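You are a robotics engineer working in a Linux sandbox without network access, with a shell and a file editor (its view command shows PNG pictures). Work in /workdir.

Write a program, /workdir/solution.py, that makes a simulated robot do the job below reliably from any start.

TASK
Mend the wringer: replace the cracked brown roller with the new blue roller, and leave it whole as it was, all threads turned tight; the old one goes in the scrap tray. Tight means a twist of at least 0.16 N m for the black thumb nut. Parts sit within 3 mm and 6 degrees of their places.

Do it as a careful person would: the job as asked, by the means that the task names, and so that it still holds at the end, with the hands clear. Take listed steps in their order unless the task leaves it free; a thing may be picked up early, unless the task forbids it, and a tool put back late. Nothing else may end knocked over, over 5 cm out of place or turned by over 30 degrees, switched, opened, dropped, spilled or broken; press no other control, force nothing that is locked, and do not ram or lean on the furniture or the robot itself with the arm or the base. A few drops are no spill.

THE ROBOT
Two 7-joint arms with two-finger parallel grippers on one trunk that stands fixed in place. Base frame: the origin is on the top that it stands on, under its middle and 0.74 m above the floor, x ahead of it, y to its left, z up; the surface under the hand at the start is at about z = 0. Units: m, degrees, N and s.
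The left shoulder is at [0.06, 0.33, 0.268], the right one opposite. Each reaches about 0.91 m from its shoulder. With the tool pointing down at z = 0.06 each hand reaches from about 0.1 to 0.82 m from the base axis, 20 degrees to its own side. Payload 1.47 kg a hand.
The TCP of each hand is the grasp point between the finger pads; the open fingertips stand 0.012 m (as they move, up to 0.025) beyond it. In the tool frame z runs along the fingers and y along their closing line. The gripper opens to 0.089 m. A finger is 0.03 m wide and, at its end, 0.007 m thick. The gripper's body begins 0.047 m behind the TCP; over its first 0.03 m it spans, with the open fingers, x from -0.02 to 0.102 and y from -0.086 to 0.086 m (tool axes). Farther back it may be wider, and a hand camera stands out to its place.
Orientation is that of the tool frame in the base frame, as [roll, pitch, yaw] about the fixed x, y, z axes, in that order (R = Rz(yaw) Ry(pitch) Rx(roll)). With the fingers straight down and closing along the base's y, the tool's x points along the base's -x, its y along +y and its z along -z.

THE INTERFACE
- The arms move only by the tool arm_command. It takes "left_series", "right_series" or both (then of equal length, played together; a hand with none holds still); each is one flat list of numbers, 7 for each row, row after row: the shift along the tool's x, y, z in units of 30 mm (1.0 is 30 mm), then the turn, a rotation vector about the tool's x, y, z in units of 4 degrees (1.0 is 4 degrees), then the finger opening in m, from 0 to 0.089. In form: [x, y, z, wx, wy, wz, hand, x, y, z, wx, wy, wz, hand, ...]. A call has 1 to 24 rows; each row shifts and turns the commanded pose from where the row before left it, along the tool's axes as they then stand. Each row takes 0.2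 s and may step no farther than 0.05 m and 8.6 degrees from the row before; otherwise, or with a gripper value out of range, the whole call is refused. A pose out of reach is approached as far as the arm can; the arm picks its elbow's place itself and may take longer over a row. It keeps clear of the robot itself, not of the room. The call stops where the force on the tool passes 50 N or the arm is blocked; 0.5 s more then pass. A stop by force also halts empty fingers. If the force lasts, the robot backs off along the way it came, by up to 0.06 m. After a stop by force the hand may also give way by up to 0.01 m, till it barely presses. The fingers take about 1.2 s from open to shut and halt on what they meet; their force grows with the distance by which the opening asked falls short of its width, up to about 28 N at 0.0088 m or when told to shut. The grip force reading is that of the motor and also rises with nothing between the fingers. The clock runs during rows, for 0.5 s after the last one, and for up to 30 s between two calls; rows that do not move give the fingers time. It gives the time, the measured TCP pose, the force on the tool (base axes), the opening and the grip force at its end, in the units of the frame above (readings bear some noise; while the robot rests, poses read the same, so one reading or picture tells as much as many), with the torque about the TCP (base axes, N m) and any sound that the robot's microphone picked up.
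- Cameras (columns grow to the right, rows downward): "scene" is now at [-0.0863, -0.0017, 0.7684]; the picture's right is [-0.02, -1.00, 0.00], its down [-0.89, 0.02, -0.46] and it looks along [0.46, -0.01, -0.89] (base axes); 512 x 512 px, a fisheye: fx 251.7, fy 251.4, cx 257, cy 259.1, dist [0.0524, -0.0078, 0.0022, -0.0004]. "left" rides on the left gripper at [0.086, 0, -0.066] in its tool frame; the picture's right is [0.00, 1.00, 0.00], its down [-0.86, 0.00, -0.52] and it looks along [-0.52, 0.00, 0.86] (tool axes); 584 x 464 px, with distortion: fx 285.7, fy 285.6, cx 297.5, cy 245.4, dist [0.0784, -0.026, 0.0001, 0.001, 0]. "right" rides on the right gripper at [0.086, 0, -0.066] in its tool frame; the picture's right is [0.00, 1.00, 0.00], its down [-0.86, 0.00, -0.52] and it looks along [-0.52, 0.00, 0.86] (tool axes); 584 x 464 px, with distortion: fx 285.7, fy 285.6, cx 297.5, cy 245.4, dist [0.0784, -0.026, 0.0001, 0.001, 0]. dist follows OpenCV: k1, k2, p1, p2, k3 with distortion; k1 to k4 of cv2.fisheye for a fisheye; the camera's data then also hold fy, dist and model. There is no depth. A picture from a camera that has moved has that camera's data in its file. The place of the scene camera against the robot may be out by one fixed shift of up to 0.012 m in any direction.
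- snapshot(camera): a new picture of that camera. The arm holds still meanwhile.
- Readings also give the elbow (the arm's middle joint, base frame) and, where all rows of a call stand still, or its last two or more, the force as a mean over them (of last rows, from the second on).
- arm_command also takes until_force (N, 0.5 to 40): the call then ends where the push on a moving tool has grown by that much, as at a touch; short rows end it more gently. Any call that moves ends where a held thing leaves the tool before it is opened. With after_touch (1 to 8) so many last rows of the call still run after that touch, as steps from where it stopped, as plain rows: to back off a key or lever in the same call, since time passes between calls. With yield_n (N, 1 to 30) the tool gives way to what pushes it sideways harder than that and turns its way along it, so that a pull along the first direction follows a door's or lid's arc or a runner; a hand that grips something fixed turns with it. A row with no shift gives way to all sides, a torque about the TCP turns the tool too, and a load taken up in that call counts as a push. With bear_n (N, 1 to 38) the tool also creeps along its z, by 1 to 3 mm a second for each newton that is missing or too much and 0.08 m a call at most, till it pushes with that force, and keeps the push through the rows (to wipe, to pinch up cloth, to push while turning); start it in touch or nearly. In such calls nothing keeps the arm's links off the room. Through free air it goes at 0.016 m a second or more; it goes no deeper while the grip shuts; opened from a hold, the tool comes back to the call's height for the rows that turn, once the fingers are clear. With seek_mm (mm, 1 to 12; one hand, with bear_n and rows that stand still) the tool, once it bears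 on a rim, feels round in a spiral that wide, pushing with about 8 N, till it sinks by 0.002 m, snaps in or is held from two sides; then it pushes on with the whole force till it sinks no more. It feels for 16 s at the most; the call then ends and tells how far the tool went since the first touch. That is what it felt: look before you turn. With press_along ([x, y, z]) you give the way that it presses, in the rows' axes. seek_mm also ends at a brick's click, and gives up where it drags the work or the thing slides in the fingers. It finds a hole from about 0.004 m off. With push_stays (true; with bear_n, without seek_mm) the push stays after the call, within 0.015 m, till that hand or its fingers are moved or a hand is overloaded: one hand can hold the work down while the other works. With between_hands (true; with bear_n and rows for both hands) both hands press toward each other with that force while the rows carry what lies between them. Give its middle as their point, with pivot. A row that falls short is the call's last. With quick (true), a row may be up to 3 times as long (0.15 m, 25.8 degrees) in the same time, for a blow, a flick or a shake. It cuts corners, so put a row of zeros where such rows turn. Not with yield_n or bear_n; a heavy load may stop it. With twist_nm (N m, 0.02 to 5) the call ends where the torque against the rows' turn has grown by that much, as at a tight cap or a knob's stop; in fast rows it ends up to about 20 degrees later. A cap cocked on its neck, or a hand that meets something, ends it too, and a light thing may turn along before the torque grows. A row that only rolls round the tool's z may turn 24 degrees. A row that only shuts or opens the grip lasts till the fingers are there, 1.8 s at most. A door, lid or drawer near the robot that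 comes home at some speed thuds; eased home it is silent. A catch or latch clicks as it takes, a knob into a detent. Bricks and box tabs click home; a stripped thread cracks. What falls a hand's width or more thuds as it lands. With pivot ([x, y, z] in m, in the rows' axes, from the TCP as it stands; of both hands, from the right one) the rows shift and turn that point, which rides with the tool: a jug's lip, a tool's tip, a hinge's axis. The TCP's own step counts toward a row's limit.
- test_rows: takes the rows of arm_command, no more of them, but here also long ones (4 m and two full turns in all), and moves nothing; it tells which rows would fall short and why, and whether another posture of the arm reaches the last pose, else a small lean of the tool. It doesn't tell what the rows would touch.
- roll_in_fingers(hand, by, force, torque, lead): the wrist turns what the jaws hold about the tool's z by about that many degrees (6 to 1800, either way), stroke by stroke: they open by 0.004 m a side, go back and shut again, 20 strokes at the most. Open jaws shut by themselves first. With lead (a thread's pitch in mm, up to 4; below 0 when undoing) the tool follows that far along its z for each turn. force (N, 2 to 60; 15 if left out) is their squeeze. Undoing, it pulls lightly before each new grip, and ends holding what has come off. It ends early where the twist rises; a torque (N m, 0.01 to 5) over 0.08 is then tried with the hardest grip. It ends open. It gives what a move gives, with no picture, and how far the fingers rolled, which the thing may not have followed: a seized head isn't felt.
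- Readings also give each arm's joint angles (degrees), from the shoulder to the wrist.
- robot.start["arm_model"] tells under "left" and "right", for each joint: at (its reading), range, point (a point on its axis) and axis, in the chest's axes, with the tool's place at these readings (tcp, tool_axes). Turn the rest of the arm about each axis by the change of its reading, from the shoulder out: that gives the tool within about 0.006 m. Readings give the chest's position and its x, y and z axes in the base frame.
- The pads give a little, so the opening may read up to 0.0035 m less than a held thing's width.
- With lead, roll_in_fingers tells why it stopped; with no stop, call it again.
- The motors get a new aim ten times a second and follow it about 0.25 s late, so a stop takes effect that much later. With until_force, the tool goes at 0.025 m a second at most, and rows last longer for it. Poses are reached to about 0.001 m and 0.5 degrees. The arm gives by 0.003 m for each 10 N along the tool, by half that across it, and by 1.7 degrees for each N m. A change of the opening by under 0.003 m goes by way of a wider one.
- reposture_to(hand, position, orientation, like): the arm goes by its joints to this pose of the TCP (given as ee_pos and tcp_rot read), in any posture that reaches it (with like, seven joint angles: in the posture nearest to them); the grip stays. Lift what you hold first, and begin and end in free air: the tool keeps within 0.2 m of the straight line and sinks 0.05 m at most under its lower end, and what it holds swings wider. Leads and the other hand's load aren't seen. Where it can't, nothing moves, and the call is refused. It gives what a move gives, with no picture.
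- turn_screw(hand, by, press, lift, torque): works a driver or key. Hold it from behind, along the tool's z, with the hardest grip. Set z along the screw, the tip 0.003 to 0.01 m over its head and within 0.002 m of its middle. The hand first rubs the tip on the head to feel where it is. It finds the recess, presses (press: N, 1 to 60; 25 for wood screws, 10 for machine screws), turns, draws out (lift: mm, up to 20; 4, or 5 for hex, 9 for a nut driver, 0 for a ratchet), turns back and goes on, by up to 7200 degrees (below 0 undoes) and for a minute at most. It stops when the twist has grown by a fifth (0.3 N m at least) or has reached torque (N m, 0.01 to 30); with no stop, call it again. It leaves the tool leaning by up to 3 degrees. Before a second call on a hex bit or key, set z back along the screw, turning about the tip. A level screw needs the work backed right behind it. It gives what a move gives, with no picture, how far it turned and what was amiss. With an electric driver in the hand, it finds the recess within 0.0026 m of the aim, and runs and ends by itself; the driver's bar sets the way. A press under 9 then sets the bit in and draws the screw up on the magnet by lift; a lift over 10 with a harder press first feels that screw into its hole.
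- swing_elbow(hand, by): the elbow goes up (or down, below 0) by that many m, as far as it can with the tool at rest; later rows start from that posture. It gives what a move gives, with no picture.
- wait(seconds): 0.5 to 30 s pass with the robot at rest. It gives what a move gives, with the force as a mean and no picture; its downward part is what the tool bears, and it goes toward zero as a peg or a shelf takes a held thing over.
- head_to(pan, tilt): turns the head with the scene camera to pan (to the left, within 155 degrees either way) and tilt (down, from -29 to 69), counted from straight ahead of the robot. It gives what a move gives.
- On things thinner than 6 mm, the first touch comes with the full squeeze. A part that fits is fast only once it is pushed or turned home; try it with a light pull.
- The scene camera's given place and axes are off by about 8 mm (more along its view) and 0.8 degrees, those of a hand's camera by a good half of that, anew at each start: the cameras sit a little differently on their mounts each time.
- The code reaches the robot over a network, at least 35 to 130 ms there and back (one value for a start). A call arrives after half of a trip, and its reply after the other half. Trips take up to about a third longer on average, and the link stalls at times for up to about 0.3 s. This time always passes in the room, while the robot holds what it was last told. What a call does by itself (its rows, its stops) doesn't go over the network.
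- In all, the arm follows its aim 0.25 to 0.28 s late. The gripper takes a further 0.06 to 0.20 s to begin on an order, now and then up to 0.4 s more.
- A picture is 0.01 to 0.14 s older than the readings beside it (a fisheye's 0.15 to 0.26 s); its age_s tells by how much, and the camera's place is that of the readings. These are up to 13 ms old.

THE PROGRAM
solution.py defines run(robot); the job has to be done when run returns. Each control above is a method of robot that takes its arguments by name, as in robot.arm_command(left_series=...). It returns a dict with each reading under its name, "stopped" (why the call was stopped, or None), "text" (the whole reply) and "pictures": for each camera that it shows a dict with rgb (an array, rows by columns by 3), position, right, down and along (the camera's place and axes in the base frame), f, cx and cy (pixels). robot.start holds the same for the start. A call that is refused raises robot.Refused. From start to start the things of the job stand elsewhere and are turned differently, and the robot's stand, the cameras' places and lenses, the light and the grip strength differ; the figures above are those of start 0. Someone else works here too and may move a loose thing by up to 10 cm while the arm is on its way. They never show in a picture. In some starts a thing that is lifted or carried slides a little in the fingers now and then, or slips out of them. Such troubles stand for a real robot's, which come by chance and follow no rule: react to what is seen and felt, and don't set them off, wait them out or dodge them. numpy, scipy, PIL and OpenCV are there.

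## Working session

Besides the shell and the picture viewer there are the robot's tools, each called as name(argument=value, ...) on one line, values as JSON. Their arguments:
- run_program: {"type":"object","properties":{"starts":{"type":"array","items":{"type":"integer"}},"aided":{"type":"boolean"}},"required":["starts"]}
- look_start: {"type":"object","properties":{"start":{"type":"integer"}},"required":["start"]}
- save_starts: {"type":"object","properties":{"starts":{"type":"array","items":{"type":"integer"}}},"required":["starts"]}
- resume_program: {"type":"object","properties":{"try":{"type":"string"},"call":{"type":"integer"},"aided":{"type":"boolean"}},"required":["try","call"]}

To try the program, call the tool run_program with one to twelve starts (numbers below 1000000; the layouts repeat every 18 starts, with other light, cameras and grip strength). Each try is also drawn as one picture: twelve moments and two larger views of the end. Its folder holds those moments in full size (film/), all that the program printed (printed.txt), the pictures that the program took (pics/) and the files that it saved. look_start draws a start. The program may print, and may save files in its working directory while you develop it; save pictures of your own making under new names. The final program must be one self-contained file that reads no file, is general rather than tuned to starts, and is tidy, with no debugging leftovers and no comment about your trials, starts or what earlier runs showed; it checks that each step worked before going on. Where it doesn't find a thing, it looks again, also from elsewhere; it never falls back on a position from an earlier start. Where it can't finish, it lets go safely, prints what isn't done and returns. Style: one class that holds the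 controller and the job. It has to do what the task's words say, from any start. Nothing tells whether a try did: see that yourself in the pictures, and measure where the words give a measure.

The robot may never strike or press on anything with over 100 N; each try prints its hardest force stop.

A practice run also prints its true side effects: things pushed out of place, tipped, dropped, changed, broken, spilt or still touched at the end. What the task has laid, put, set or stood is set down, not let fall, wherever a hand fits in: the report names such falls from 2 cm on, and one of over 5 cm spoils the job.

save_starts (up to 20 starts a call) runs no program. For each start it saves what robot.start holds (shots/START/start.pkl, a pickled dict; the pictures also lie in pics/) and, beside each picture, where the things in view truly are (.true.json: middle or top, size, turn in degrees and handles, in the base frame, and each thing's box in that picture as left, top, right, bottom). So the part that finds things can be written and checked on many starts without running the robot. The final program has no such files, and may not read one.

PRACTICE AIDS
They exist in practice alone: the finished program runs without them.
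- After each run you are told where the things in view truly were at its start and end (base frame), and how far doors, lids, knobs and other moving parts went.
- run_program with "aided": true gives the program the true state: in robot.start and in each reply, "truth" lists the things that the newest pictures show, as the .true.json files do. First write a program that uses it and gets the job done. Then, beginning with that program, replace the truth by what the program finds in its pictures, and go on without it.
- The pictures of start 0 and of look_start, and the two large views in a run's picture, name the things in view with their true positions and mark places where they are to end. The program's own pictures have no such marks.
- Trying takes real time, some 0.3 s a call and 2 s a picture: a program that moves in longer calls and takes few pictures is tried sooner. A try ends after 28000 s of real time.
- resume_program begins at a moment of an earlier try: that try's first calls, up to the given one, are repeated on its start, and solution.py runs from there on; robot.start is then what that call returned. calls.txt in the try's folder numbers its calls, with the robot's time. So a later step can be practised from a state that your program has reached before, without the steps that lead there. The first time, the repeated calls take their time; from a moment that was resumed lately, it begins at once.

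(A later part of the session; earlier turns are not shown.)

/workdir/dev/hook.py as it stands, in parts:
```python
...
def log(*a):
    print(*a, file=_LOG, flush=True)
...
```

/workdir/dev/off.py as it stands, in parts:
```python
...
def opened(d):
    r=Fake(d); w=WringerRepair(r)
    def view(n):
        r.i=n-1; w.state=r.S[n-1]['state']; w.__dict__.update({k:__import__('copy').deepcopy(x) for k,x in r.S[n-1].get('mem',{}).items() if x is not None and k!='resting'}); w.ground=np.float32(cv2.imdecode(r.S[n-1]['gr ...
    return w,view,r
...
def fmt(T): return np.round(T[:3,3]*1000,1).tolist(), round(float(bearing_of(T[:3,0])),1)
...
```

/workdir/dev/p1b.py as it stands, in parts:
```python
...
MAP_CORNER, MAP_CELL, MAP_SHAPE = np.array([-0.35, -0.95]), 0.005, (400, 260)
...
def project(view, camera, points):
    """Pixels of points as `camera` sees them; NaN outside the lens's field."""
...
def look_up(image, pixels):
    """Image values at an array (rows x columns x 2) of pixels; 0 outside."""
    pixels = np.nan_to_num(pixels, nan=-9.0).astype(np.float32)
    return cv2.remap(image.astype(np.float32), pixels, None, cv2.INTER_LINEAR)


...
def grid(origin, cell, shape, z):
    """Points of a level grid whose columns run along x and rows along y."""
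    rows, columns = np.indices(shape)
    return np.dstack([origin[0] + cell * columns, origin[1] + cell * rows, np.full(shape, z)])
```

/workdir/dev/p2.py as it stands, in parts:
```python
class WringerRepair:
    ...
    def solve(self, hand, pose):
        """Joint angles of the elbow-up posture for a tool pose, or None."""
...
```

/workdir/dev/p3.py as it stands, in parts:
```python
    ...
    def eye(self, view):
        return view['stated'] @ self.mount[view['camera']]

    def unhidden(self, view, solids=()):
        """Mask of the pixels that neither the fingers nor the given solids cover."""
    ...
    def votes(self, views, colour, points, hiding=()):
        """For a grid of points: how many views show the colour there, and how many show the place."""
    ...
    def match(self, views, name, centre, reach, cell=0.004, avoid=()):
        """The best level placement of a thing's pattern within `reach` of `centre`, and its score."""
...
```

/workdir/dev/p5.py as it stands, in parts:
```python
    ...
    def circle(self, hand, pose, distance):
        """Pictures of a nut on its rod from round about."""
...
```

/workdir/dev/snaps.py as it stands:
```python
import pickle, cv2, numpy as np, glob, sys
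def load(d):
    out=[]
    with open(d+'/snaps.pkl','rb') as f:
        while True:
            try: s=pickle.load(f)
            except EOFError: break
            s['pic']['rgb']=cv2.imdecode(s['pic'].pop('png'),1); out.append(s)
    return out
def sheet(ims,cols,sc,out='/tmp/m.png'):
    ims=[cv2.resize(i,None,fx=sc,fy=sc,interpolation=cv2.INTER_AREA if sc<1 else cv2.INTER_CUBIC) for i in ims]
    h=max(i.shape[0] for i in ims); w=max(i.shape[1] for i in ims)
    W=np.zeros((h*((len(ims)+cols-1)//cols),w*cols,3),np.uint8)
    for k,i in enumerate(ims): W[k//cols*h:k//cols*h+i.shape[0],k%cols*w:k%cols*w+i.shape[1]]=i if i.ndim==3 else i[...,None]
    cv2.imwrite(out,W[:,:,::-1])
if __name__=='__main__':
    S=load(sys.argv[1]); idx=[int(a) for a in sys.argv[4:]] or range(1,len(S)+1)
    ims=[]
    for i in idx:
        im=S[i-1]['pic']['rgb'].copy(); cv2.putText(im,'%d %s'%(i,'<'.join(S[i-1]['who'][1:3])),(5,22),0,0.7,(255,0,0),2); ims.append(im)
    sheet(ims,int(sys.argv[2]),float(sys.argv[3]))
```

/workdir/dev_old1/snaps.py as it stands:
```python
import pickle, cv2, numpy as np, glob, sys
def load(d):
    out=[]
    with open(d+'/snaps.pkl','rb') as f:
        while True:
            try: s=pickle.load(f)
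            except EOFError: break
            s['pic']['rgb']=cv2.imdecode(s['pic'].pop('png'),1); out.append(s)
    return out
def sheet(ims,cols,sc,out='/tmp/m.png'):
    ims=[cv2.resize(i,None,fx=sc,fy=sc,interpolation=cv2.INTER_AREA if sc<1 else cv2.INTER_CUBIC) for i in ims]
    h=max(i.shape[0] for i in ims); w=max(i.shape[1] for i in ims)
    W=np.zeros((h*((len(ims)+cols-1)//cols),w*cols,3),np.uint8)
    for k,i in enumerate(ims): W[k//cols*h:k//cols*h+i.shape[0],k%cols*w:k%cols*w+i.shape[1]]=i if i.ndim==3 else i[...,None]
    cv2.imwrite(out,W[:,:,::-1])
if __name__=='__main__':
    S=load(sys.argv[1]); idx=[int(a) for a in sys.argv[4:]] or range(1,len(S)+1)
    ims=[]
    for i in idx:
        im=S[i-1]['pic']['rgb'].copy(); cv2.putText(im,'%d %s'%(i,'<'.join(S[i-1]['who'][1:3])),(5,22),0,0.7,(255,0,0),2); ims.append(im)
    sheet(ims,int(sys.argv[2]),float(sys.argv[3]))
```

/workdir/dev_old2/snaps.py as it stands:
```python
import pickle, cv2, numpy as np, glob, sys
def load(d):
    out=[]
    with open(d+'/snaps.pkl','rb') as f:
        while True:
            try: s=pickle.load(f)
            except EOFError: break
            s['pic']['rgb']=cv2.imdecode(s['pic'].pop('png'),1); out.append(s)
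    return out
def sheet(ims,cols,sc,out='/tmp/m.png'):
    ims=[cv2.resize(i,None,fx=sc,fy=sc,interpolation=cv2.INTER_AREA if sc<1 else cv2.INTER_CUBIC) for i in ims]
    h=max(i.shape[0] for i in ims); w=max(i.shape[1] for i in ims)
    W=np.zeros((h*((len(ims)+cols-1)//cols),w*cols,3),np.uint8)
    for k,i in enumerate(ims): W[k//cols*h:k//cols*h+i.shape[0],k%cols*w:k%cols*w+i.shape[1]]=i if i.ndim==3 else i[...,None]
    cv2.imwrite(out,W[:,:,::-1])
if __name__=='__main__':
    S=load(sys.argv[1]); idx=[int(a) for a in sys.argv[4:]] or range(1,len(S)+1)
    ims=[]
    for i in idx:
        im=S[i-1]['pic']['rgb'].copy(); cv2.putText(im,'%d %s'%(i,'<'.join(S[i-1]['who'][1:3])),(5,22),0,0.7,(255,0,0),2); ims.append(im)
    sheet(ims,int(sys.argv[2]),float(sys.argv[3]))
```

```bash
cd /workdir && sed -n 1058,1100p runs/012_start100/log.txt | cut -c1-260; grep -n "1024\.\|102[0-9]\.[0-9] s" runs/012_start100/calls.txt
```

```text
  test reachable<plan every row is in reach
# plan bar left True ([426.9, 654.9, 31.2], 117.0) [-0.23  0.45 -0.87] ([196.1, 307.1, 197.2], 90.0) [ 0.    0.5  -0.87]
1007.3 l travel<close_in<attempt [0.4267, 0.6543, 0.0865] [-179.9, -29.8, 117.1] F [0.4, -0.2, -0.1] T [0.02, -0.06, 0.0] w 0.0517 0.1 [-2, 18, -31, 126, -32, 41, 111]  
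  snap 60 left look<close_in<attempt<transfer
  true [('ure bar', [0.42, 0.666, 0.01], -63.0, 0), ('umb nut', [0.33, 0.47, 0.009], -5.0, 0)]
# confirm bar ([420.9, 665.6, 0.0], -62.9) 0.99 0.4 0.1
1010.2 l close_in<attempt<transfer [0.4268, 0.6547, 0.0331] [179.9, -30.3, 117.2] F [-0.1, 0.8, 0.1] T [0.01, 0.0, 0.0] w 0.0517 0.0 [-2, 27, -31, 126, -32, 33, 114]  
1011.0 l settle<close_in<attempt [0.4265, 0.6553, 0.0318] [179.9, -30.3, 117.2] F [0.6, 0.5, -0.7] T [-0.02, -0.01, 0.0] w 0.0517 0.1 [-2, 27, -31, 126, -32, 33, 114]  
1011.7 l settle<close_in<attempt [0.4266, 0.6547, 0.0306] [179.9, -30.3, 117.2] F [0.3, 0.1, 0.3] T [0.01, 0.01, 0.01] w 0.0517 0.0 [-2, 27, -31, 126, -32, 33, 115]  
1012.5 l settle<close_in<attempt [0.4273, 0.6541, 0.0316] [-179.6, -30.1, 116.7] F [0.3, -0.1, -0.5] T [0.0, 0.01, -0.01] w 0.0517 0.0 [-2, 27, -30, 126, -32, 33, 114]  
1013.2 l settle<close_in<attempt [0.4272, 0.6553, 0.0304] [-179.6, -30.2, 116.7] F [-0.5, 0.4, 0.1] T [0.0, 0.0, -0.01] w 0.0517 0.0 [-3, 27, -30, 126, -32, 33, 114]  
1014.6 l grip<squeeze<close_in [0.4271, 0.6553, 0.0305] [-179.6, -30.2, 116.8] F [-0.6, 0.3, 1.0] T [0.01, -0.03, -0.01] w 0.0341 27.5 [-3, 27, -31, 126, -32, 33, 114]  
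1020.1 l carry<deliver<attempt [0.3967, 0.4809, 0.3287] [-179.8, -30.0, 107.9] F [0.5, -0.9, -0.3] T [-0.02, 0.01, -0.01] w 0.0341 28.0 [12, -20, -14, 123, -34, 87, 111]  
1024.1 l carry<deliver<attempt [0.1957, 0.3067, 0.2402] [-179.7, -30.3, 90.0] F [0.0, -0.2, -1.7] T [-0.02, 0.0, -0.02] w 0.0341 28.1 [33, -59, 12, 159, -14, 99, 127]  
1024.8 l settle<fit_in<deliver [0.1967, 0.308, 0.2408] [-179.7, -30.3, 90.0] F [-0.3, 0.1, -1.3] T [-0.03, 0.0, 0.02] w 0.0341 27.6 [33, -59, 11, 159, -14, 99, 127]  
1025.6 l settle<fit_in<deliver [0.1962, 0.3073, 0.2412] [-179.8, -30.2, 89.6] F [-0.2, -0.1, -1.4] T [-0.01, -0.01, 0.03] w 0.0341 27.7 [33, -60, 11, 159, -14, 99, 127]  
1026.3 l fit_in<deliver<attempt [0.1956, 0.307, 0.2373] [-179.7, -30.3, 89.5] F [-0.1, 0.0, -2.1] T [-0.02, 0.02, 0.0] w 0.0341 27.8 [33, -60, 12, 160, -14, 98, 127]  
1027.1 l fit_in<deliver<attempt [0.1967, 0.307, 0.2355] [-179.7, -30.2, 90.0] F [-0.2, 0.3, -1.7] T [-0.01, 0.0, 0.01] w 0.0341 27.7 [32, -59, 12, 160, -14, 98, 127]  
1028.2 l fit_in<deliver<attempt [0.1968, 0.3073, 0.2328] [-179.6, -30.2, 90.0] F [-0.1, 0.6, -2.0] T [-0.02, -0.03, 0.01] w 0.0341 27.9 [32, -59, 12, 160, -14, 97, 127] ft hand): the force on the tool changed by as much 
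# fit in bar [0. 0.] 3 36.3 [ 0.6 -0.1]
1030.3 l fit_in<deliver<attempt [0.197, 0.3082, 0.219] [-179.7, -30.1, 90.1] F [-0.7, -0.6, -1.8] T [0.01, -0.01, 0.02] w 0.0341 27.7 [32, -60, 12, 162, -13, 95, 128] ft hand): the force on the tool changed by as much 
# fit in bar [0. 0.] 8 22.5 [0.8 0.8]
1031.0 l settle<fit_in<deliver [0.1938, 0.3093, 0.2287] [-178.9, -29.8, 89.2] F [2.4, 1.4, -28.6] T [-0.21, -0.05, -0.33] w 0.0341 27.8 [32, -60, 12, 161, -13, 97, 126]  
1031.8 l settle<fit_in<deliver [0.1957, 0.3086, 0.2412] [-179.2, -30.7, 90.1] F [0.9, 9.1, -25.0] T [0.16, -0.03, -0.15] w 0.0341 27.9 [31, -59, 12, 159, -14, 99, 126]  
1032.5 l settle<fit_in<deliver [0.1958, 0.3082, 0.2412] [-179.4, -31.0, 90.1] F [-0.1, 15.3, -24.0] T [0.35, -0.04, -0.03] w 0.0341 27.7 [31, -59, 13, 159, -14, 99, 126]  
1033.3 l settle<fit_in<deliver [0.1962, 0.3076, 0.2417] [-179.5, -30.7, 89.6] F [-0.2, 22.2, -21.5] T [0.51, -0.03, 0.0] w 0.0341 27.9 [32, -59, 12, 159, -14, 99, 126]  
1034.3 l fit_in<deliver<attempt [0.1962, 0.3072, 0.2394] [-179.6, -30.7, 89.5] F [0.9, -4.1, -7.0] T [0.04, -0.01, -0.08] w 0.0341 27.5 [32, -59, 13, 159, -13, 98, 126] ft hand): the force on the tool changed by as much 
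1035.1 l fit_in<deliver<attempt [0.1959, 0.3066, 0.2365] [-179.6, -30.9, 89.6] F [0.6, 1.0, -3.2] T [0.08, -0.02, -0.03] w 0.0341 28.2 [32, -59, 13, 160, -13, 98, 126]  
1036.3 l fit_in<deliver<attempt [0.1971, 0.3063, 0.2332] [-179.6, -30.7, 89.9] F [0.3, -0.6, 0.0] T [-0.04, 0.07, -0.02] w 0.0341 27.9 [31, -59, 13, 160, -13, 97, 127] ft hand): the force on the tool changed by as much 
# fit in bar [0.0012 0.    ] 3 36.7 [0.9 0.1]
1037.4 l fit_in<deliver<attempt [0.1969, 0.3063, 0.233] [-179.8, -30.8, 90.0] F [0.3, 0.0, -0.7] T [0.02, -0.02, -0.01] w 0.0341 27.9 [31, -59, 13, 160, -13, 97, 127] ft hand): the force on the tool changed by as much 
# fit in bar [0.0012 0.    ] 8 36.5 [0.7 0.1]
1038.2 l settle<fit_in<deliver [0.1953, 0.3075, 0.2388] [-179.9, -30.2, 89.6] F [0.6, -6.4, -8.7] T [-0.24, -0.04, -0.21] w 0.0341 27.4 [31, -60, 13, 160, -13, 98, 126]  
1038.9 l settle<fit_in<deliver [0.1957, 0.3078, 0.2399] [-179.8, -30.0, 89.8] F [0.4, -9.8, -11.1] T [-0.33, -0.01, -0.04] w 0.0341 27.6 [31, -60, 13, 159, -13, 98, 126]  
1039.7 l settle<fit_in<deliver [0.1962, 0.3077, 0.241] [-179.7, -29.9, 89.9] F [0.3, -12.7, -14.5] T [-0.29, -0.04, 0.01] w 0.0341 27.9 [31, -60, 12, 159, -13, 98, 125]  
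1040.4 l settle<fit_in<deliver [0.1962, 0.3077, 0.2411] [-179.7, -29.9, 89.9] F [0.1, -13.1, -13.6] T [-0.32, -0.01, 0.02] w 0.0341 28.0 [31, -60, 12, 159, -13, 98, 125]  
1041.3 l fit_in<deliver<attempt [0.196, 0.3076, 0.2388] [-179.6, -29.6, 89.7] F [1.0, -4.1, -7.6] T [-0.12, -0.02, -0.04] w 0.0341 27.7 [31, -60, 12, 160, -13, 98, 125] ft hand): the force on the tool changed by as much 
1042.3 l fit_in<deliver<attempt [0.1962, 0.3075, 0.238] [-179.6, -29.4, 89.8] F [0.6, -4.9, -5.5] T [-0.04, -0.04, -0.01] w 0.0341 27.8 [31, -60, 12, 160, -13, 98, 125] ft hand): the force on the tool changed by as much 
1043.5 l fit_in<deliver<attempt [0.1964, 0.3071, 0.2352] [-179.6, -29.6, 89.8] F [-0.3, -3.0, -3.5] T [-0.14, 0.06, 0.02] w 0.0341 27.9 [31, -60, 13, 160, -13, 97, 125] ft hand): the force on the tool changed by as much 
# fit in bar [-0.0012  0.    ] 3 38.7 [ 0.2 -1.5]
1044.8 l fit_in<deliver<attempt [0.197, 0.3072, 0.2341] [-179.6, -29.6, 89.9] F [-1.2, -4.0, -2.3] T [-0.1, 0.03, 0.09] w 0.0341 27.9 [30, -60, 13, 160, -13, 97, 125] ft hand): the force on the tool changed by as much 
# fit in bar [-0.0012  0.    ] 8 37.6 [ 0.8 -1.4]
1045.6 l settle<fit_in<deliver [0.1957, 0.3078, 0.2379] [-179.6, -29.4, 89.6] F [0.5, -5.4, -8.1] T [-0.27, -0.01, -0.13] w 0.0341 27.8 [30, -61, 13, 160, -13, 98, 125]  
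968:968 1020.1 s arm_command
969:969 1024.1 s arm_command
970:970 1024.8 s arm_command
971:971 1025.6 s arm_command
972:972 1026.3 s arm_command
973:973 1027.1 s arm_command
974:974 1028.2 s arm_command
```

```bash
cd /workdir && for d in runs/01[012]_*; do echo $d $(grep -E "^# wringer" $d/log.txt | cut -c1-60) $(grep -E "^# fit in bar" $d/log.txt | awk '{printf "%s|", $0}' | sed 's/# fit in bar//g' | cut -c1-200); done
```

```text
runs/010_start19 # wringer ([194.9, 320.7, 0.0], -90.0) 0.2999784051813566
runs/010_start22 # wringer ([245.2, 20.6, 0.0], -90.0) 0.29996749361513486
runs/010_start23 # wringer ([294.6, 19.4, 0.0], -90.0) 0.2998622153882122
runs/010_start29 # wringer ([295.0, 220.6, 0.0], -90.0) 0.2998886314255835
runs/011_start18 # wringer ([296.1, -30.1, 0.0], -90.0) 0.2999286520004386
runs/011_start19 # wringer ([195.0, 320.6, 0.0], -90.0) 0.2999976284961941
runs/011_start20 # wringer ([294.3, 319.7, 0.0], -90.0) 0.30008009158816645 [0. 0.] 3 34.8 [-1.5 0.3]| [0. 0.] 8 34.0 [-1.2 0.2]| [0.0008 0. ] 3 2.8 [0.4 0.2]|
runs/011_start22 # wringer ([245.3, 20.6, 0.0], -90.0) 0.3000284228968064 [0. 0.] 3 -0.1 [0.3 0.1]|
runs/011_start25 # wringer ([245.0, 70.6, 0.0], -90.0) 0.29975594325718796
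runs/011_start29 # wringer ([295.0, 220.7, 0.0], -90.0) 0.299972976099637 [0. 0.] 3 9.1 [ 0.8 -0.5]| [0. 0.] 8 3.5 [ 1. -0.4]|
runs/012_start100 # wringer ([196.1, 319.4, 0.0], -90.0) 0.2998601345116326 [0. 0.] 3 36.3 [ 0.6 -0.1]| [0. 0.] 8 22.5 [0.8 0.8]| [0.0012 0. ] 3 36.7 [0.9 0.1]| [0.0012 0. ] 8 36.5 [0.7 0.1]| [-0.0012 0. ] 3 38.7 [ 0.2 -1.5]| [-0.0012 0. ] 8 37.6 [ 0.8 -1.4]| [
runs/012_start105 # wringer ([195.6, 320.4, 0.0], -90.0) 0.2999037511015987 [0. 0.] 3 35.8 [ 0. -0.6]| [0. 0.] 8 -0.3 [-0.2 -0.6]|
runs/012_start116 # wringer ([294.5, 320.1, 0.0], -90.0) 0.29984215983921503 [0. 0.] 3 36.0 [-0.6 0.4]| [0. 0.] 8 -0.5 [-0.3 1.1]|
runs/012_start18 # wringer ([296.1, -30.1, 0.0], -90.0) 0.2998640728162698
runs/012_start19 # wringer ([195.0, 320.7, 0.0], -90.0) 0.3000672020395639
runs/012_start25 # wringer ([245.2, 70.4, 0.0], -90.0) 0.3000576604500087
```

```bash
cd /workdir && sed -n 63,90p runs/012_start100/log.txt | cut -c1-200
```

```text
  95.6 l relocate<travel<grasp_nut [0.2171, 0.4664, 0.3597] [-175.1, -17.4, 150.9] F [0.1, -0.7, 0.1] T [0.01, 0.05, -0.02] w 0.0464 0.2 [-120, -77, 38, 127, 23, 114, 57]  
 100.3 l swing<relocate<travel [0.196, 0.1692, 0.3603] [-179.8, -0.2, 160.3] F [-0.2, 0.2, 0.7] T [0.0, -0.01, -0.01] w 0.0464 0.0 [51, -52, -1, 135, 0, 97, -149]  
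 101.5 l relocate<travel<grasp_nut [0.1968, 0.1695, 0.245] [179.9, 0.0, 160.5] F [-0.9, 0.2, 0.1] T [0.01, 0.03, -0.01] w 0.0464 0.0 [52, -56, -1, 156, -1, 80, -149]  
 103.5 l grasp_nut<unscrew<mend [0.1963, 0.1693, 0.2131] [179.9, 0.1, 160.4] F [-0.1, -0.5, 0.3] T [0.0, 0.03, 0.03] w 0.0464 0.0 [52, -57, -2, 162, -1, 75, -148]  
 104.2 l settle<grasp_nut<unscrew [0.196, 0.1696, 0.2144] [179.9, 0.1, 160.5] F [-0.1, -0.1, 0.0] T [-0.01, 0.02, -0.01] w 0.0464 0.0 [52, -57, -2, 161, -1, 76, -148]  
 105.6 l grip<squeeze<grasp_nut [0.196, 0.1696, 0.2145] [179.9, 0.1, 159.9] F [-0.7, 0.1, 1.0] T [0.0, -0.02, -0.06] w 0.0286 28.0 [52, -57, -2, 161, -2, 76, -149]  
 108.8 l roll_to<unscrew<mend [0.1954, 0.169, 0.2155] [-179.8, 0.2, 101.0] F [-4.8, -2.6, 0.6] T [0.13, -0.18, 0.02] w 0.0286 27.7 [-28, -94, 43, 155, 47, 112, 91]  
 110.4 l grip<grasp_nut<unscrew [0.1953, 0.169, 0.2155] [-179.8, 0.1, 101.3] F [0.4, 0.7, -0.7] T [0.0, -0.01, -0.02] w 0.042 0.1 [-28, -94, 43, 155, 47, 112, 91]  
 113.6 l roll_to<grasp_nut<unscrew [0.1958, 0.1697, 0.2158] [179.8, 0.2, 159.2] F [-0.4, -0.8, -0.3] T [0.04, 0.0, 0.0] w 0.042 0.1 [51, -57, -1, 161, -1, 76, -150]  
 114.3 l settle<grasp_nut<unscrew [0.1957, 0.1695, 0.2158] [179.9, 0.2, 160.5] F [-0.1, 0.5, -0.4] T [0.03, -0.04, -0.03] w 0.042 0.1 [51, -57, -1, 161, -1, 76, -149]  
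 115.7 l grip<squeeze<grasp_nut [0.1957, 0.1697, 0.2158] [179.9, 0.2, 160.6] F [0.5, 1.0, 0.3] T [0.04, -0.03, 0.0] w 0.0306 27.9 [51, -57, -1, 161, -1, 76, -149]  
 118.8 l roll_to<unscrew<mend [0.1953, 0.1692, 0.2171] [-180.0, 0.1, 100.4] F [-4.7, 1.1, 2.6] T [0.02, 0.13, -0.01] w 0.0306 28.1 [-28, -94, 43, 155, 47, 112, 90]  
 120.4 l grip<grasp_nut<unscrew [0.1953, 0.1692, 0.217] [-179.9, 0.1, 100.4] F [0.2, 0.0, -0.1] T [0.04, 0.0, -0.04] w 0.0414 0.1 [-28, -94, 43, 155, 47, 112, 90]  
 123.6 l roll_to<grasp_nut<unscrew [0.1964, 0.17, 0.2168] [-179.9, 0.3, 159.5] F [-0.2, 0.3, 0.0] T [0.01, -0.01, 0.02] w 0.0414 0.1 [52, -57, -2, 161, -1, 76, -149]  
 124.3 l settle<grasp_nut<unscrew [0.1954, 0.1687, 0.217] [-179.9, 0.3, 160.8] F [-0.1, -0.5, 0.0] T [0.01, 0.02, 0.02] w 0.0414 0.1 [51, -57, -1, 161, -1, 76, -148]  
 125.1 l settle<grasp_nut<unscrew [0.1963, 0.1699, 0.2159] [-179.9, 0.2, 160.3] F [0.2, 0.0, 0.4] T [0.0, 0.01, 0.01] w 0.0414 0.0 [51, -57, -1, 161, -1, 76, -149]  
 126.5 l grip<squeeze<grasp_nut [0.1962, 0.1696, 0.216] [-179.9, 0.2, 160.3] F [-0.4, -1.1, 1.3] T [-0.01, 0.03, -0.05] w 0.0305 28.1 [51, -57, -1, 161, -1, 76, -149]  
 129.6 l roll_to<unscrew<mend [0.1953, 0.1686, 0.2171] [-180.0, 0.0, 100.6] F [-4.1, -2.6, -1.8] T [-0.11, 0.19, -0.01] w 0.0305 27.7 [-28, -94, 43, 155, 47, 112, 90]  
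 131.2 l grip<grasp_nut<unscrew [0.1953, 0.1686, 0.217] [-180.0, 0.0, 100.6] F [0.8, -0.1, -0.5] T [-0.02, -0.01, -0.02] w 0.0423 0.0 [-28, -94, 43, 155, 47, 112, 91]  
 134.4 l roll_to<grasp_nut<unscrew [0.1963, 0.169, 0.2185] [-179.9, 0.4, 159.2] F [-0.7, -0.2, 0.1] T [-0.03, 0.03, 0.0] w 0.0423 0.2 [52, -57, -2, 161, -2, 76, -149]  
 135.2 l settle<grasp_nut<unscrew [0.1953, 0.1695, 0.2165] [-180.0, 0.3, 160.9] F [-0.6, 0.3, 0.4] T [-0.01, 0.02, 0.04] w 0.0423 0.1 [52, -57, -1, 161, -1, 76, -148]  
 135.9 l settle<grasp_nut<unscrew [0.1963, 0.1695, 0.2176] [-180.0, 0.3, 160.4] F [0.0, 0.3, 0.1] T [0.03, -0.03, -0.04] w 0.0423 0.0 [52, -57, -2, 161, -2, 76, -148]  
 137.3 l grip<squeeze<grasp_nut [0.1962, 0.1694, 0.2175] [-180.0, 0.3, 160.4] F [0.2, -0.7, 0.4] T [0.0, 0.01, -0.01] w 0.0288 27.7 [52, -57, -2, 161, -2, 76, -148]  
 140.4 l roll_to<unscrew<mend [0.1953, 0.1685, 0.2188] [-179.9, 0.4, 100.4] F [-7.1, -3.8, -1.3] T [-0.23, 0.19, -0.01] w 0.0288 27.8 [-29, -94, 42, 155, 47, 112, 90]  
 142.4 l grip<grasp_nut<unscrew [0.1954, 0.1685, 0.2187] [-179.7, 0.4, 100.8] F [0.3, 0.2, 0.3] T [0.04, -0.01, -0.02] w 0.0419 0.0 [-29, -94, 42, 155, 47, 112, 90]  
 145.6 l roll_to<grasp_nut<unscrew [0.1968, 0.17, 0.2191] [179.8, 0.0, 158.9] F [0.1, 0.1, 0.6] T [-0.02, -0.03, -0.02] w 0.0419 0.2 [52, -57, -2, 160, -1, 76, -150]  
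 146.4 l settle<grasp_nut<unscrew [0.1957, 0.17, 0.2185] [179.7, -0.1, 160.7] F [0.6, -0.1, 0.1] T [0.0, 0.0, 0.0] w 0.0419 0.0 [51, -57, -1, 161, -1, 76, -148]  
 147.1 l settle<grasp_nut<unscrew [0.1958, 0.1688, 0.2188] [179.8, -0.1, 160.7] F [0.3, -0.1, 0.1] T [0.03, 0.01, -0.05] w 0.0419 0.1 [51, -56, -1, 160, -1, 76, -148]  
```

```bash
cd /workdir && cat > dev/t20.py <<'E'
import re,sys,glob,numpy as np,ast,pickle
for d in sorted(glob.glob('runs/011_*')+glob.glob('runs/012_*')):
    L=open(d+'/log.txt').read().split('\n'); out=[]; tr=[]
    st=pickle.load(open(d+'/start.pkl','rb'))
    wt=[t for t in st['truth'] if t['name'].startswith('white gear')]
    for l in L:
        if l.startswith('  true'): tr=tr[-4:]+ast.literal_eval(l[7:])
        if l.startswith('# wringer'):
            p=np.array(ast.literal_eval(re.search(r'\[.*?\]',l).group(0)))
            out.append('W %s'%np.round((p[:2]+2.5)%5-2.5,1))
        m=re.match(r'# recognise (.*?) \(\[.*?\], .*?\) \[\(\'(.*?)\', \((\[.*?\])',l)
        if m and tr:
            p=np.array(ast.literal_eval(m.group(3)))
            e=min((p[:2]-1000*np.array(t[1][:2]) for t in tr),key=np.linalg.norm)
            if np.linalg.norm(e)<5: out.append('%s %.1f,%.1f'%(m.group(2).split()[-1][:4],*e))
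    print(d[5:],' | '.join(out))
E
python3 dev/t20.py
```

```text
011_start18 W [ 1.1 -0.1] | tray -0.9,-0.4 | roll 0.5,-0.1 | roll -1.7,-1.7 | roll 1.2,-0.3 | bear -1.8,-0.9 | bear -1.8,-0.8 | bear -1.9,-0.9 | bear -1.8,-0.8 | bear -1.0,-0.6
011_start19 W [0.  0.6] | bear 3.3,0.8
011_start20 W [-0.7 -0.3] | tray 1.9,0.0 | roll -0.7,0.7
011_start22 W [0.3 0.6] | tray 1.8,3.7 | roll 0.6,0.2 | bear 1.0,0.6 | bear 0.4,0.1 | nut 0.0,0.0
011_start25 W [0.  0.6] | tray 0.6,1.8 | roll 0.5,0.8 | bear 1.3,-0.1
011_start29 W [0.  0.7] | tray 1.3,1.7 | roll -0.3,0.4 | roll -1.0,1.4 | roll -0.2,1.2 | bear 0.2,-0.4 | bear 1.3,0.9 | bear 0.5,1.1
012_start100 W [ 1.1 -0.6] | tray 1.5,0.2 | tray 1.8,-0.3 | roll 1.3,-0.9 | roll 1.2,0.0 | bear 0.4,-1.3 | bear 1.3,-0.4 | bar 0.8,0.3 | bar 1.3,-0.2 | bar 1.3,-0.2
012_start105 W [0.6 0.4] | tray 1.5,0.5 | tray 1.5,1.0 | roll 0.1,0.6 | roll 0.7,0.2 | bear 1.0,0.7 | bear 0.2,0.0 | bar 1.0,0.4 | nut -0.2,0.6 | nut 0.5,0.9 | tray 1.7,0.5 | roll 0.4,0.5
012_start116 W [-0.5  0.1] | tray -0.1,0.3 | tray -0.1,0.5 | roll -0.1,-0.1 | roll -1.0,0.9 | roll -1.0,0.2 | bear -0.5,0.3 | bear -0.8,0.3 | bar -1.9,-0.3 | nut -0.6,0.3 | nut 0.2,0.9 | tray 0.1,0.2 | roll 0.2,-0.6
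012_start18 W [ 1.1 -0.1] | tray 1.9,-1.9 | tray 1.6,-1.7 | tray 0.2,-0.8 | tray 2.0,-1.6 | tray 1.6,-1.3 | tray 1.9,-1.8 | tray 2.2,-1.8 | tray 1.1,-1.0 | tray 3.8,-0.9 | tray 3.5,0.0
012_start19 W [0.  0.7] | tray 0.3,0.7 | tray 0.4,0.5 | roll 0.1,-0.1 | roll -0.4,2.0 | bear 0.3,0.9 | bear -0.3,0.6
012_start25 W [0.2 0.4] | tray -2.0,-0.9 | tray -2.0,-0.7
```

```bash
cd /workdir && cat > dev/t21.py <<'E'
import re,sys,glob,numpy as np,ast,pickle
from scipy.spatial.transform import Rotation
for d in sorted(glob.glob('runs/011_*')+glob.glob('runs/012_*')):
    L=open(d+'/log.txt').read().split('\n'); G={}
    for l in L:
        if 'grip<squeeze<grasp_nut' in l or 'roll_to<unscrew' in l:
            v=[np.array(ast.literal_eval(x)) for x in re.findall(r'\[.*?\]',l)]
            if 'blocked' in l: continue
            G.setdefault(tuple(np.round(v[0][:2]/0.005).astype(int)*5),[]).append((v[0],Rotation.from_euler('xyz',v[1],degrees=True).as_matrix(),v[2],'roll' in l))
        if l.startswith('# plan bar'): break
    out=[]
    for k,g in G.items():
        r=[]
        for c,sel in ((0,(0,1)),(0.06,(0,1)),(0,(0,)),(0,(1,))):
            A=np.array([R[:2,1] for p,R,F,s in g if s in sel]); b=np.array([R[:2,1]@(1000*(p+0.0165*R[:,2])[:2]-k+c*F[:2]) for p,R,F,s in g if s in sel])
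            if len(b)>2: r.append(np.round(np.linalg.solve(A.T@A+0.1*np.eye(2),A.T@b),1).tolist())
        out.append('%d %s'%(len(g),r))
    print(d[5:],' | '.join(out))
E
python3 dev/t21.py
```

```text
011_start18 15 [[0.0, 0.1], [-0.1, 0.2], [0.0, 0.1]] | 14 [[0.1, -0.1], [-0.0, -0.1], [0.1, -0.1]] | 1 []
011_start19 15 [[-0.2, 0.8], [-0.3, 0.8], [-0.2, 0.8]] | 14 [[0.0, -0.1], [-0.0, -0.2], [0.0, -0.1]]
011_start20 15 [[0.1, -0.4], [0.4, -0.4], [0.1, -0.4]] | 15 [[-0.7, -0.1], [-0.7, -0.0], [-0.7, -0.1]]
011_start22 15 [[0.1, 0.7], [0.1, 0.7], [0.1, 0.7]] | 15 [[-0.1, 0.6], [-0.2, 0.6], [-0.1, 0.6]]
011_start25 15 [[-0.1, 0.2], [-0.0, 0.1], [-0.1, 0.2]] | 15 [[-0.3, 0.7], [-0.4, 0.6], [-0.3, 0.7]]
011_start29 19 [[-0.1, 0.6], [-0.2, 0.6], [-0.1, 0.6]] | 17 [[-0.2, 0.2], [-0.2, 0.2], [-0.2, 0.2]]
012_start100 16 [[0.1, -0.1], [-0.2, 0.0], [-0.0, -0.0], [0.1, 0.0]] | 15 [[0.2, -0.0], [-0.0, -0.0], [0.2, -0.0], [0.0, -0.1]]
012_start105 16 [[-0.1, 0.0], [-0.1, -0.1], [-0.0, 0.0], [-0.0, -0.1]] | 16 [[0.1, -0.0], [0.0, -0.1], [0.1, -0.0], [0.0, -0.1]]
012_start116 16 [[-0.0, 0.0], [0.1, -0.0], [-0.0, 0.0], [0.0, -0.0]] | 16 [[-0.0, -0.1], [0.1, -0.0], [0.0, 0.0], [-0.0, -0.1]]
012_start18 18 [[0.1, -0.1], [-0.0, -0.1], [-0.0, 0.0], [0.1, 0.0]] | 16 [[0.2, -0.1], [0.0, -0.1], [-0.0, -0.0], [0.1, 0.0]]
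012_start19 16 [[0.0, 0.0], [0.0, -0.2], [0.0, 0.0], [0.0, 0.0]] | 15 [[-0.0, 0.1], [-0.0, -0.1], [-0.0, 0.0], [-0.0, 0.1]]
012_start25 16 [[0.1, -0.0], [0.0, -0.1], [0.0, 0.0], [0.1, -0.0]] | 16 [[0.2, -0.0], [0.1, -0.1], [-0.0, -0.0], [0.1, 0.1]]
```

```bash
cd /workdir && cat > dev/t22.py <<'E'
exec(open('/workdir/dev/off.py').read())
ims=[]
for d in ['012_start18','012_start100','012_start25','012_start116','011_start22','011_start29']:
    w,view,r=opened('runs/'+d)
    V=[view(i) for i in range(1,9)]; view(10)
    floor=grid(MAP_CORNER,MAP_CELL,MAP_SHAPE,0.0)
    acc=np.zeros(MAP_SHAPE+(3,)); n=np.zeros(MAP_SHAPE)
    for v in V:
        px=project(v,w.eye(v),floor); c=look_up(w.unhidden(v),px)
        acc+=look_up(v['rgb'],px)*c[...,None]; n+=c
    im=np.uint8(acc/np.maximum(n,.01)[...,None])
    bare=w.votes(V,'table',floor)[0]>0.5
    _, labels, sizes, _ = cv2.connectedComponentsWithStats(cv2.erode(np.uint8(bare), np.ones((7, 7), np.uint8)))
    top = cv2.convexHull(cv2.findNonZero(np.uint8(labels == 1 + sizes[1:, cv2.CC_STAT_AREA].argmax())))
    im=np.ascontiguousarray(im); cv2.polylines(im,[top],True,(255,0,0),1)
    P=top[:,0]*MAP_CELL+MAP_CORNER; print(d,P.min(0),P.max(0),fmt(w.poses['wringer']))
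    ims.append(np.ascontiguousarray(np.rot90(im[:,:],1)[:,::-1]))
sheet(ims,3,1.3)
E
python3 dev/t22.py; grep -n "passed its limit" runs/012_start100/log.txt runs/012_start25/log.txt | cut -c1-190 | head -8;  grep -n "force on the tool passed" runs/012_start25/log.txt | cut -c1-190 | head -4
```

```text
012_start18 [-0.04 -0.73] [0.785 0.635] ([296.0, -36.0, 0.0], -90.0)
012_start100 [-0.14  -0.395] [0.735 1.005] ([200.0, 318.0, 0.0], -90.0)
012_start25 [-0.295 -0.64 ] [0.78 0.97] ([248.0, 72.0, 0.0], -90.0)
012_start116 [-0.185 -0.47 ] [0.785 1.   ] ([296.0, 318.0, 0.0], -90.0)
011_start22 [-0.145 -0.705] [0.78  0.705] ([242.0, 18.0, 0.0], -90.0)
011_start29 [-0.35 -0.89] [0.785 0.88 ] ([296.0, 222.0, 0.0], -90.0)
runs/012_start100/log.txt:1284:1247.6 r travel<hover<overlook [0.6642, -0.6416, 0.2039] [176.3, -2.7, 18.4] F [-0.5, -1.5, 1.9] T [0.09, -0.09, 0.0] w 0.0886 0.1 [-31, 42, 7, 63, -6, 71, -43
runs/012_start100/log.txt:1285:1249.3 r relocate<travel<hover [0.6796, -0.6565, 0.2355] [178.7, -7.5, 32.6] F [-34.0, 9.0, -2.9] T [-0.77, -3.18, 2.06] w 0.0886 0.0 [-30, 72, 9, 2, -3, 101, 
runs/012_start100/log.txt:1286:1250.0 r relocate<travel<hover [0.6798, -0.6574, 0.2518] [176.7, -7.7, 32.7] F [-0.4, -0.4, 3.5] T [-0.05, 0.06, -0.05] w 0.0886 0.5 [-30, 72, 9, 0, -4, 101, -
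runs/012_start100/log.txt:1287:1251.4 r swing<relocate<travel [0.6756, -0.6518, 0.295] [176.2, -5.8, 27.9] F [-9.3, 0.1, 5.6] T [0.2, -1.39, 0.29] w 0.0886 0.0 [-30, 60, 8, 16, -4, 98, -55] 
runs/012_start100/log.txt:1288:1252.6 r relocate<travel<hover [0.6842, -0.6738, 0.2646] [173.6, -6.0, 35.4] F [-41.4, 9.3, -11.8] T [-1.53, -3.07, 3.07] w 0.0886 0.0 [-33, 52, 9, 37, -5, 83,
runs/012_start100/log.txt:1289:1253.2 r relocate<travel<hover [0.6855, -0.6752, 0.2649] [172.9, -6.2, 36.3] F [-0.9, 0.1, -1.3] T [0.01, -0.08, 0.03] w 0.0886 0.0 [-33, 51, 9, 39, -5, 82, -6
runs/012_start100/log.txt:1295:1259.1 r travel<hover<overlook [0.6818, -0.6754, 0.234] [173.8, -6.4, 32.2] F [-0.7, 0.4, -1.0] T [-0.05, 0.01, 0.0] w 0.0886 0.1 [-34, 47, 9, 50, -4, 75, -60]
runs/012_start100/log.txt:1323:1309.6 r travel<hover<overlook [0.6692, -0.6355, 0.2054] [174.6, -2.9, 24.2] F [1.0, 0.6, 0.7] T [-0.12, 0.14, -0.06] w 0.0886 0.1 [-30, 40, 6, 65, -5, 69, -48
536: 872.3 r travel<hover<overlook [0.6027, -0.1103, 0.2785] [-178.5, 2.8, -11.9] F [0.6, 0.1, -0.5] T [0.06, 0.05, -0.02] w 0.0887 0.0 [22, 24, -2, 77, 3, 81, 32] ight hand): the force on t
```

View /tmp/m.png

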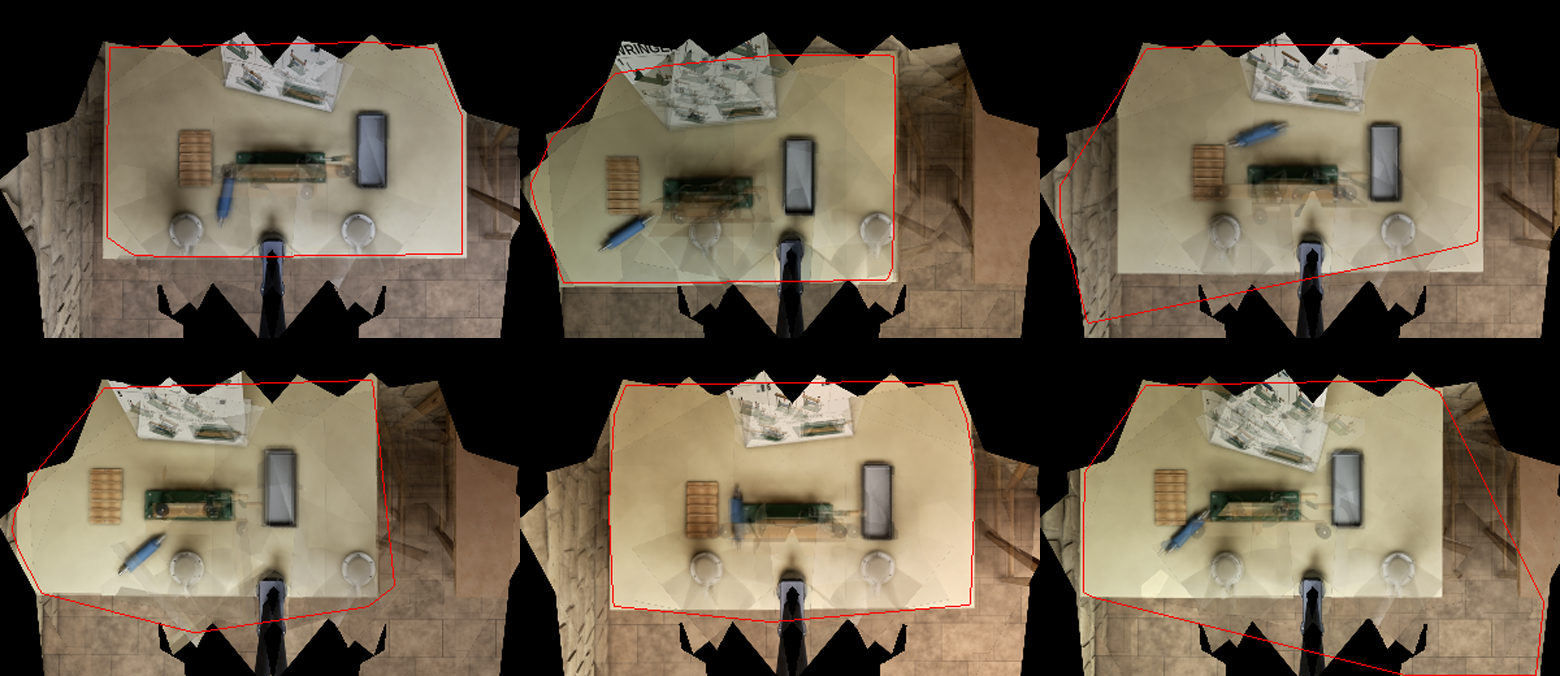

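```bash
cd /workdir && sed -n 528,538p runs/012_start25/log.txt | cut -c1-230; cat > dev/t22.py <<'E'
exec(open('/workdir/dev/off.py').read())
ims=[]
for d in ['012_start18','012_start100','012_start25','012_start116','011_start22','011_start29']:
    w,view,r=opened('runs/'+d)
    V=[view(i) for i in range(1,9)]; view(10)
    floor=grid(MAP_CORNER,MAP_CELL,MAP_SHAPE,0.0)
    shown,seen=w.votes(V,'table',floor)
    im=np.uint8(np.dstack([w.ground*800,shown/np.maximum(seen,1)*160,np.minimum(seen,3)*50]))
    sure=cv2.morphologyEx(np.uint8(shown>0.7*np.maximum(seen,1)),cv2.MORPH_OPEN,np.ones((13,13),np.uint8))
    _, labels, sizes, _ = cv2.connectedComponentsWithStats(sure)
    top = cv2.convexHull(cv2.findNonZero(np.uint8(np.isin(labels,1+np.flatnonzero(sizes[1:,4]>0.2*sizes[1:,4].max())))))
    im=np.ascontiguousarray(im); cv2.polylines(im,[top],True,(255,255,255),1)
    cv2.circle(im,tuple(((np.array([0.6027,-0.11])-MAP_CORNER)/MAP_CELL).astype(int)),3,(255,255,0),-1)
    ims.append(np.ascontiguousarray(np.rot90(im[:,:],1)[:,::-1]))
    print([t for t in r.start['truth'] if 'leaf' in t['name'] or 'instr' in t['name']])
sheet(ims,3,1.3)
E
python3 dev/t22.py
```

```text
  true [('umb nut', [0.371, -0.09, 0.009], 47.0, 0), ('ap tray', [0.315, -0.28, 0.015], -90.0, 0)]
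 865.1 r travel<hover<overlook [0.6411, -0.1671, 0.2523] [179.4, 1.4, 16.1] F [-1.9, 1.8, 0.6] T [0.08, 0.0, 0.02] w 0.0887 0.3 [29, 29, -18, 75, 8, 79, -5]  
 866.2 r relocate<travel<hover [0.6397, -0.1664, 0.3584] [179.2, 1.3, 16.0] F [0.1, -0.1, -0.5] T [0.01, 0.01, 0.0] w 0.0887 0.1 [25, 33, -17, 50, 9, 99, -4]  
 867.4 r swing<relocate<travel [0.6439, -0.1639, 0.3599] [179.8, 0.2, 15.7] F [0.1, -0.5, -0.1] T [-0.02, -0.04, -0.02] w 0.0887 0.1 [16, 32, 0, 50, 0, 97, 0]  
 869.2 r relocate<travel<hover [0.6451, -0.1642, 0.263] [-179.9, -0.2, 16.2] F [0.1, 0.1, -0.6] T [0.05, 0.02, 0.02] w 0.0887 0.0 [16, 27, 0, 75, 0, 78, 0]  
  snap 69 right look<overlook<round_about<locate
  true [('umb nut', [0.371, -0.09, 0.009], 47.0, 0), ('bearing', [0.371, 0.01, 0.021], -30.0, 0)]
# match tray ([584.0, -72.0, 0.0], 81.0) 0.39
 872.3 r travel<hover<overlook [0.6027, -0.1103, 0.2785] [-178.5, 2.8, -11.9] F [0.6, 0.1, -0.5] T [0.06, 0.05, -0.02] w 0.0887 0.0 [22, 24, -2, 77, 3, 81, 32] ight hand): the force on the tool passed its limit 
 873.2 r relocate<travel<hover [0.6012, -0.109, 0.3595] [-178.7, 2.7, -14.0] F [0.4, 0.1, -0.5] T [0.0, 0.05, -0.03] w 0.0887 0.1 [22, 27, -2, 59, 3, 96, 35]  
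 876.4 r swing<relocate<travel [0.5838, -0.0724, 0.3602] [180.0, 0.1, -93.7] F [1.1, -0.4, 0.3] T [0.01, 0.01, -0.02] w 0.0887 0.0 [28, 24, -3, 63, 1, 93, 119]  
[]
[]
[]
[{'name': 'leaflet', 'centre': [0.644, 0.306, 0.133], 'size': [0.42, 0.193, 0.265], 'yaw': -94.0, 'tilt': 0, 'foot_top_z': [0.0, 0.265]}]
[{'name': 'leaflet', 'centre': [0.642, -0.02, 0.133], 'size': [0.42, 0.193, 0.265], 'yaw': -83.0, 'tilt': 0, 'foot_top_z': [0.0, 0.265]}]
[]
```

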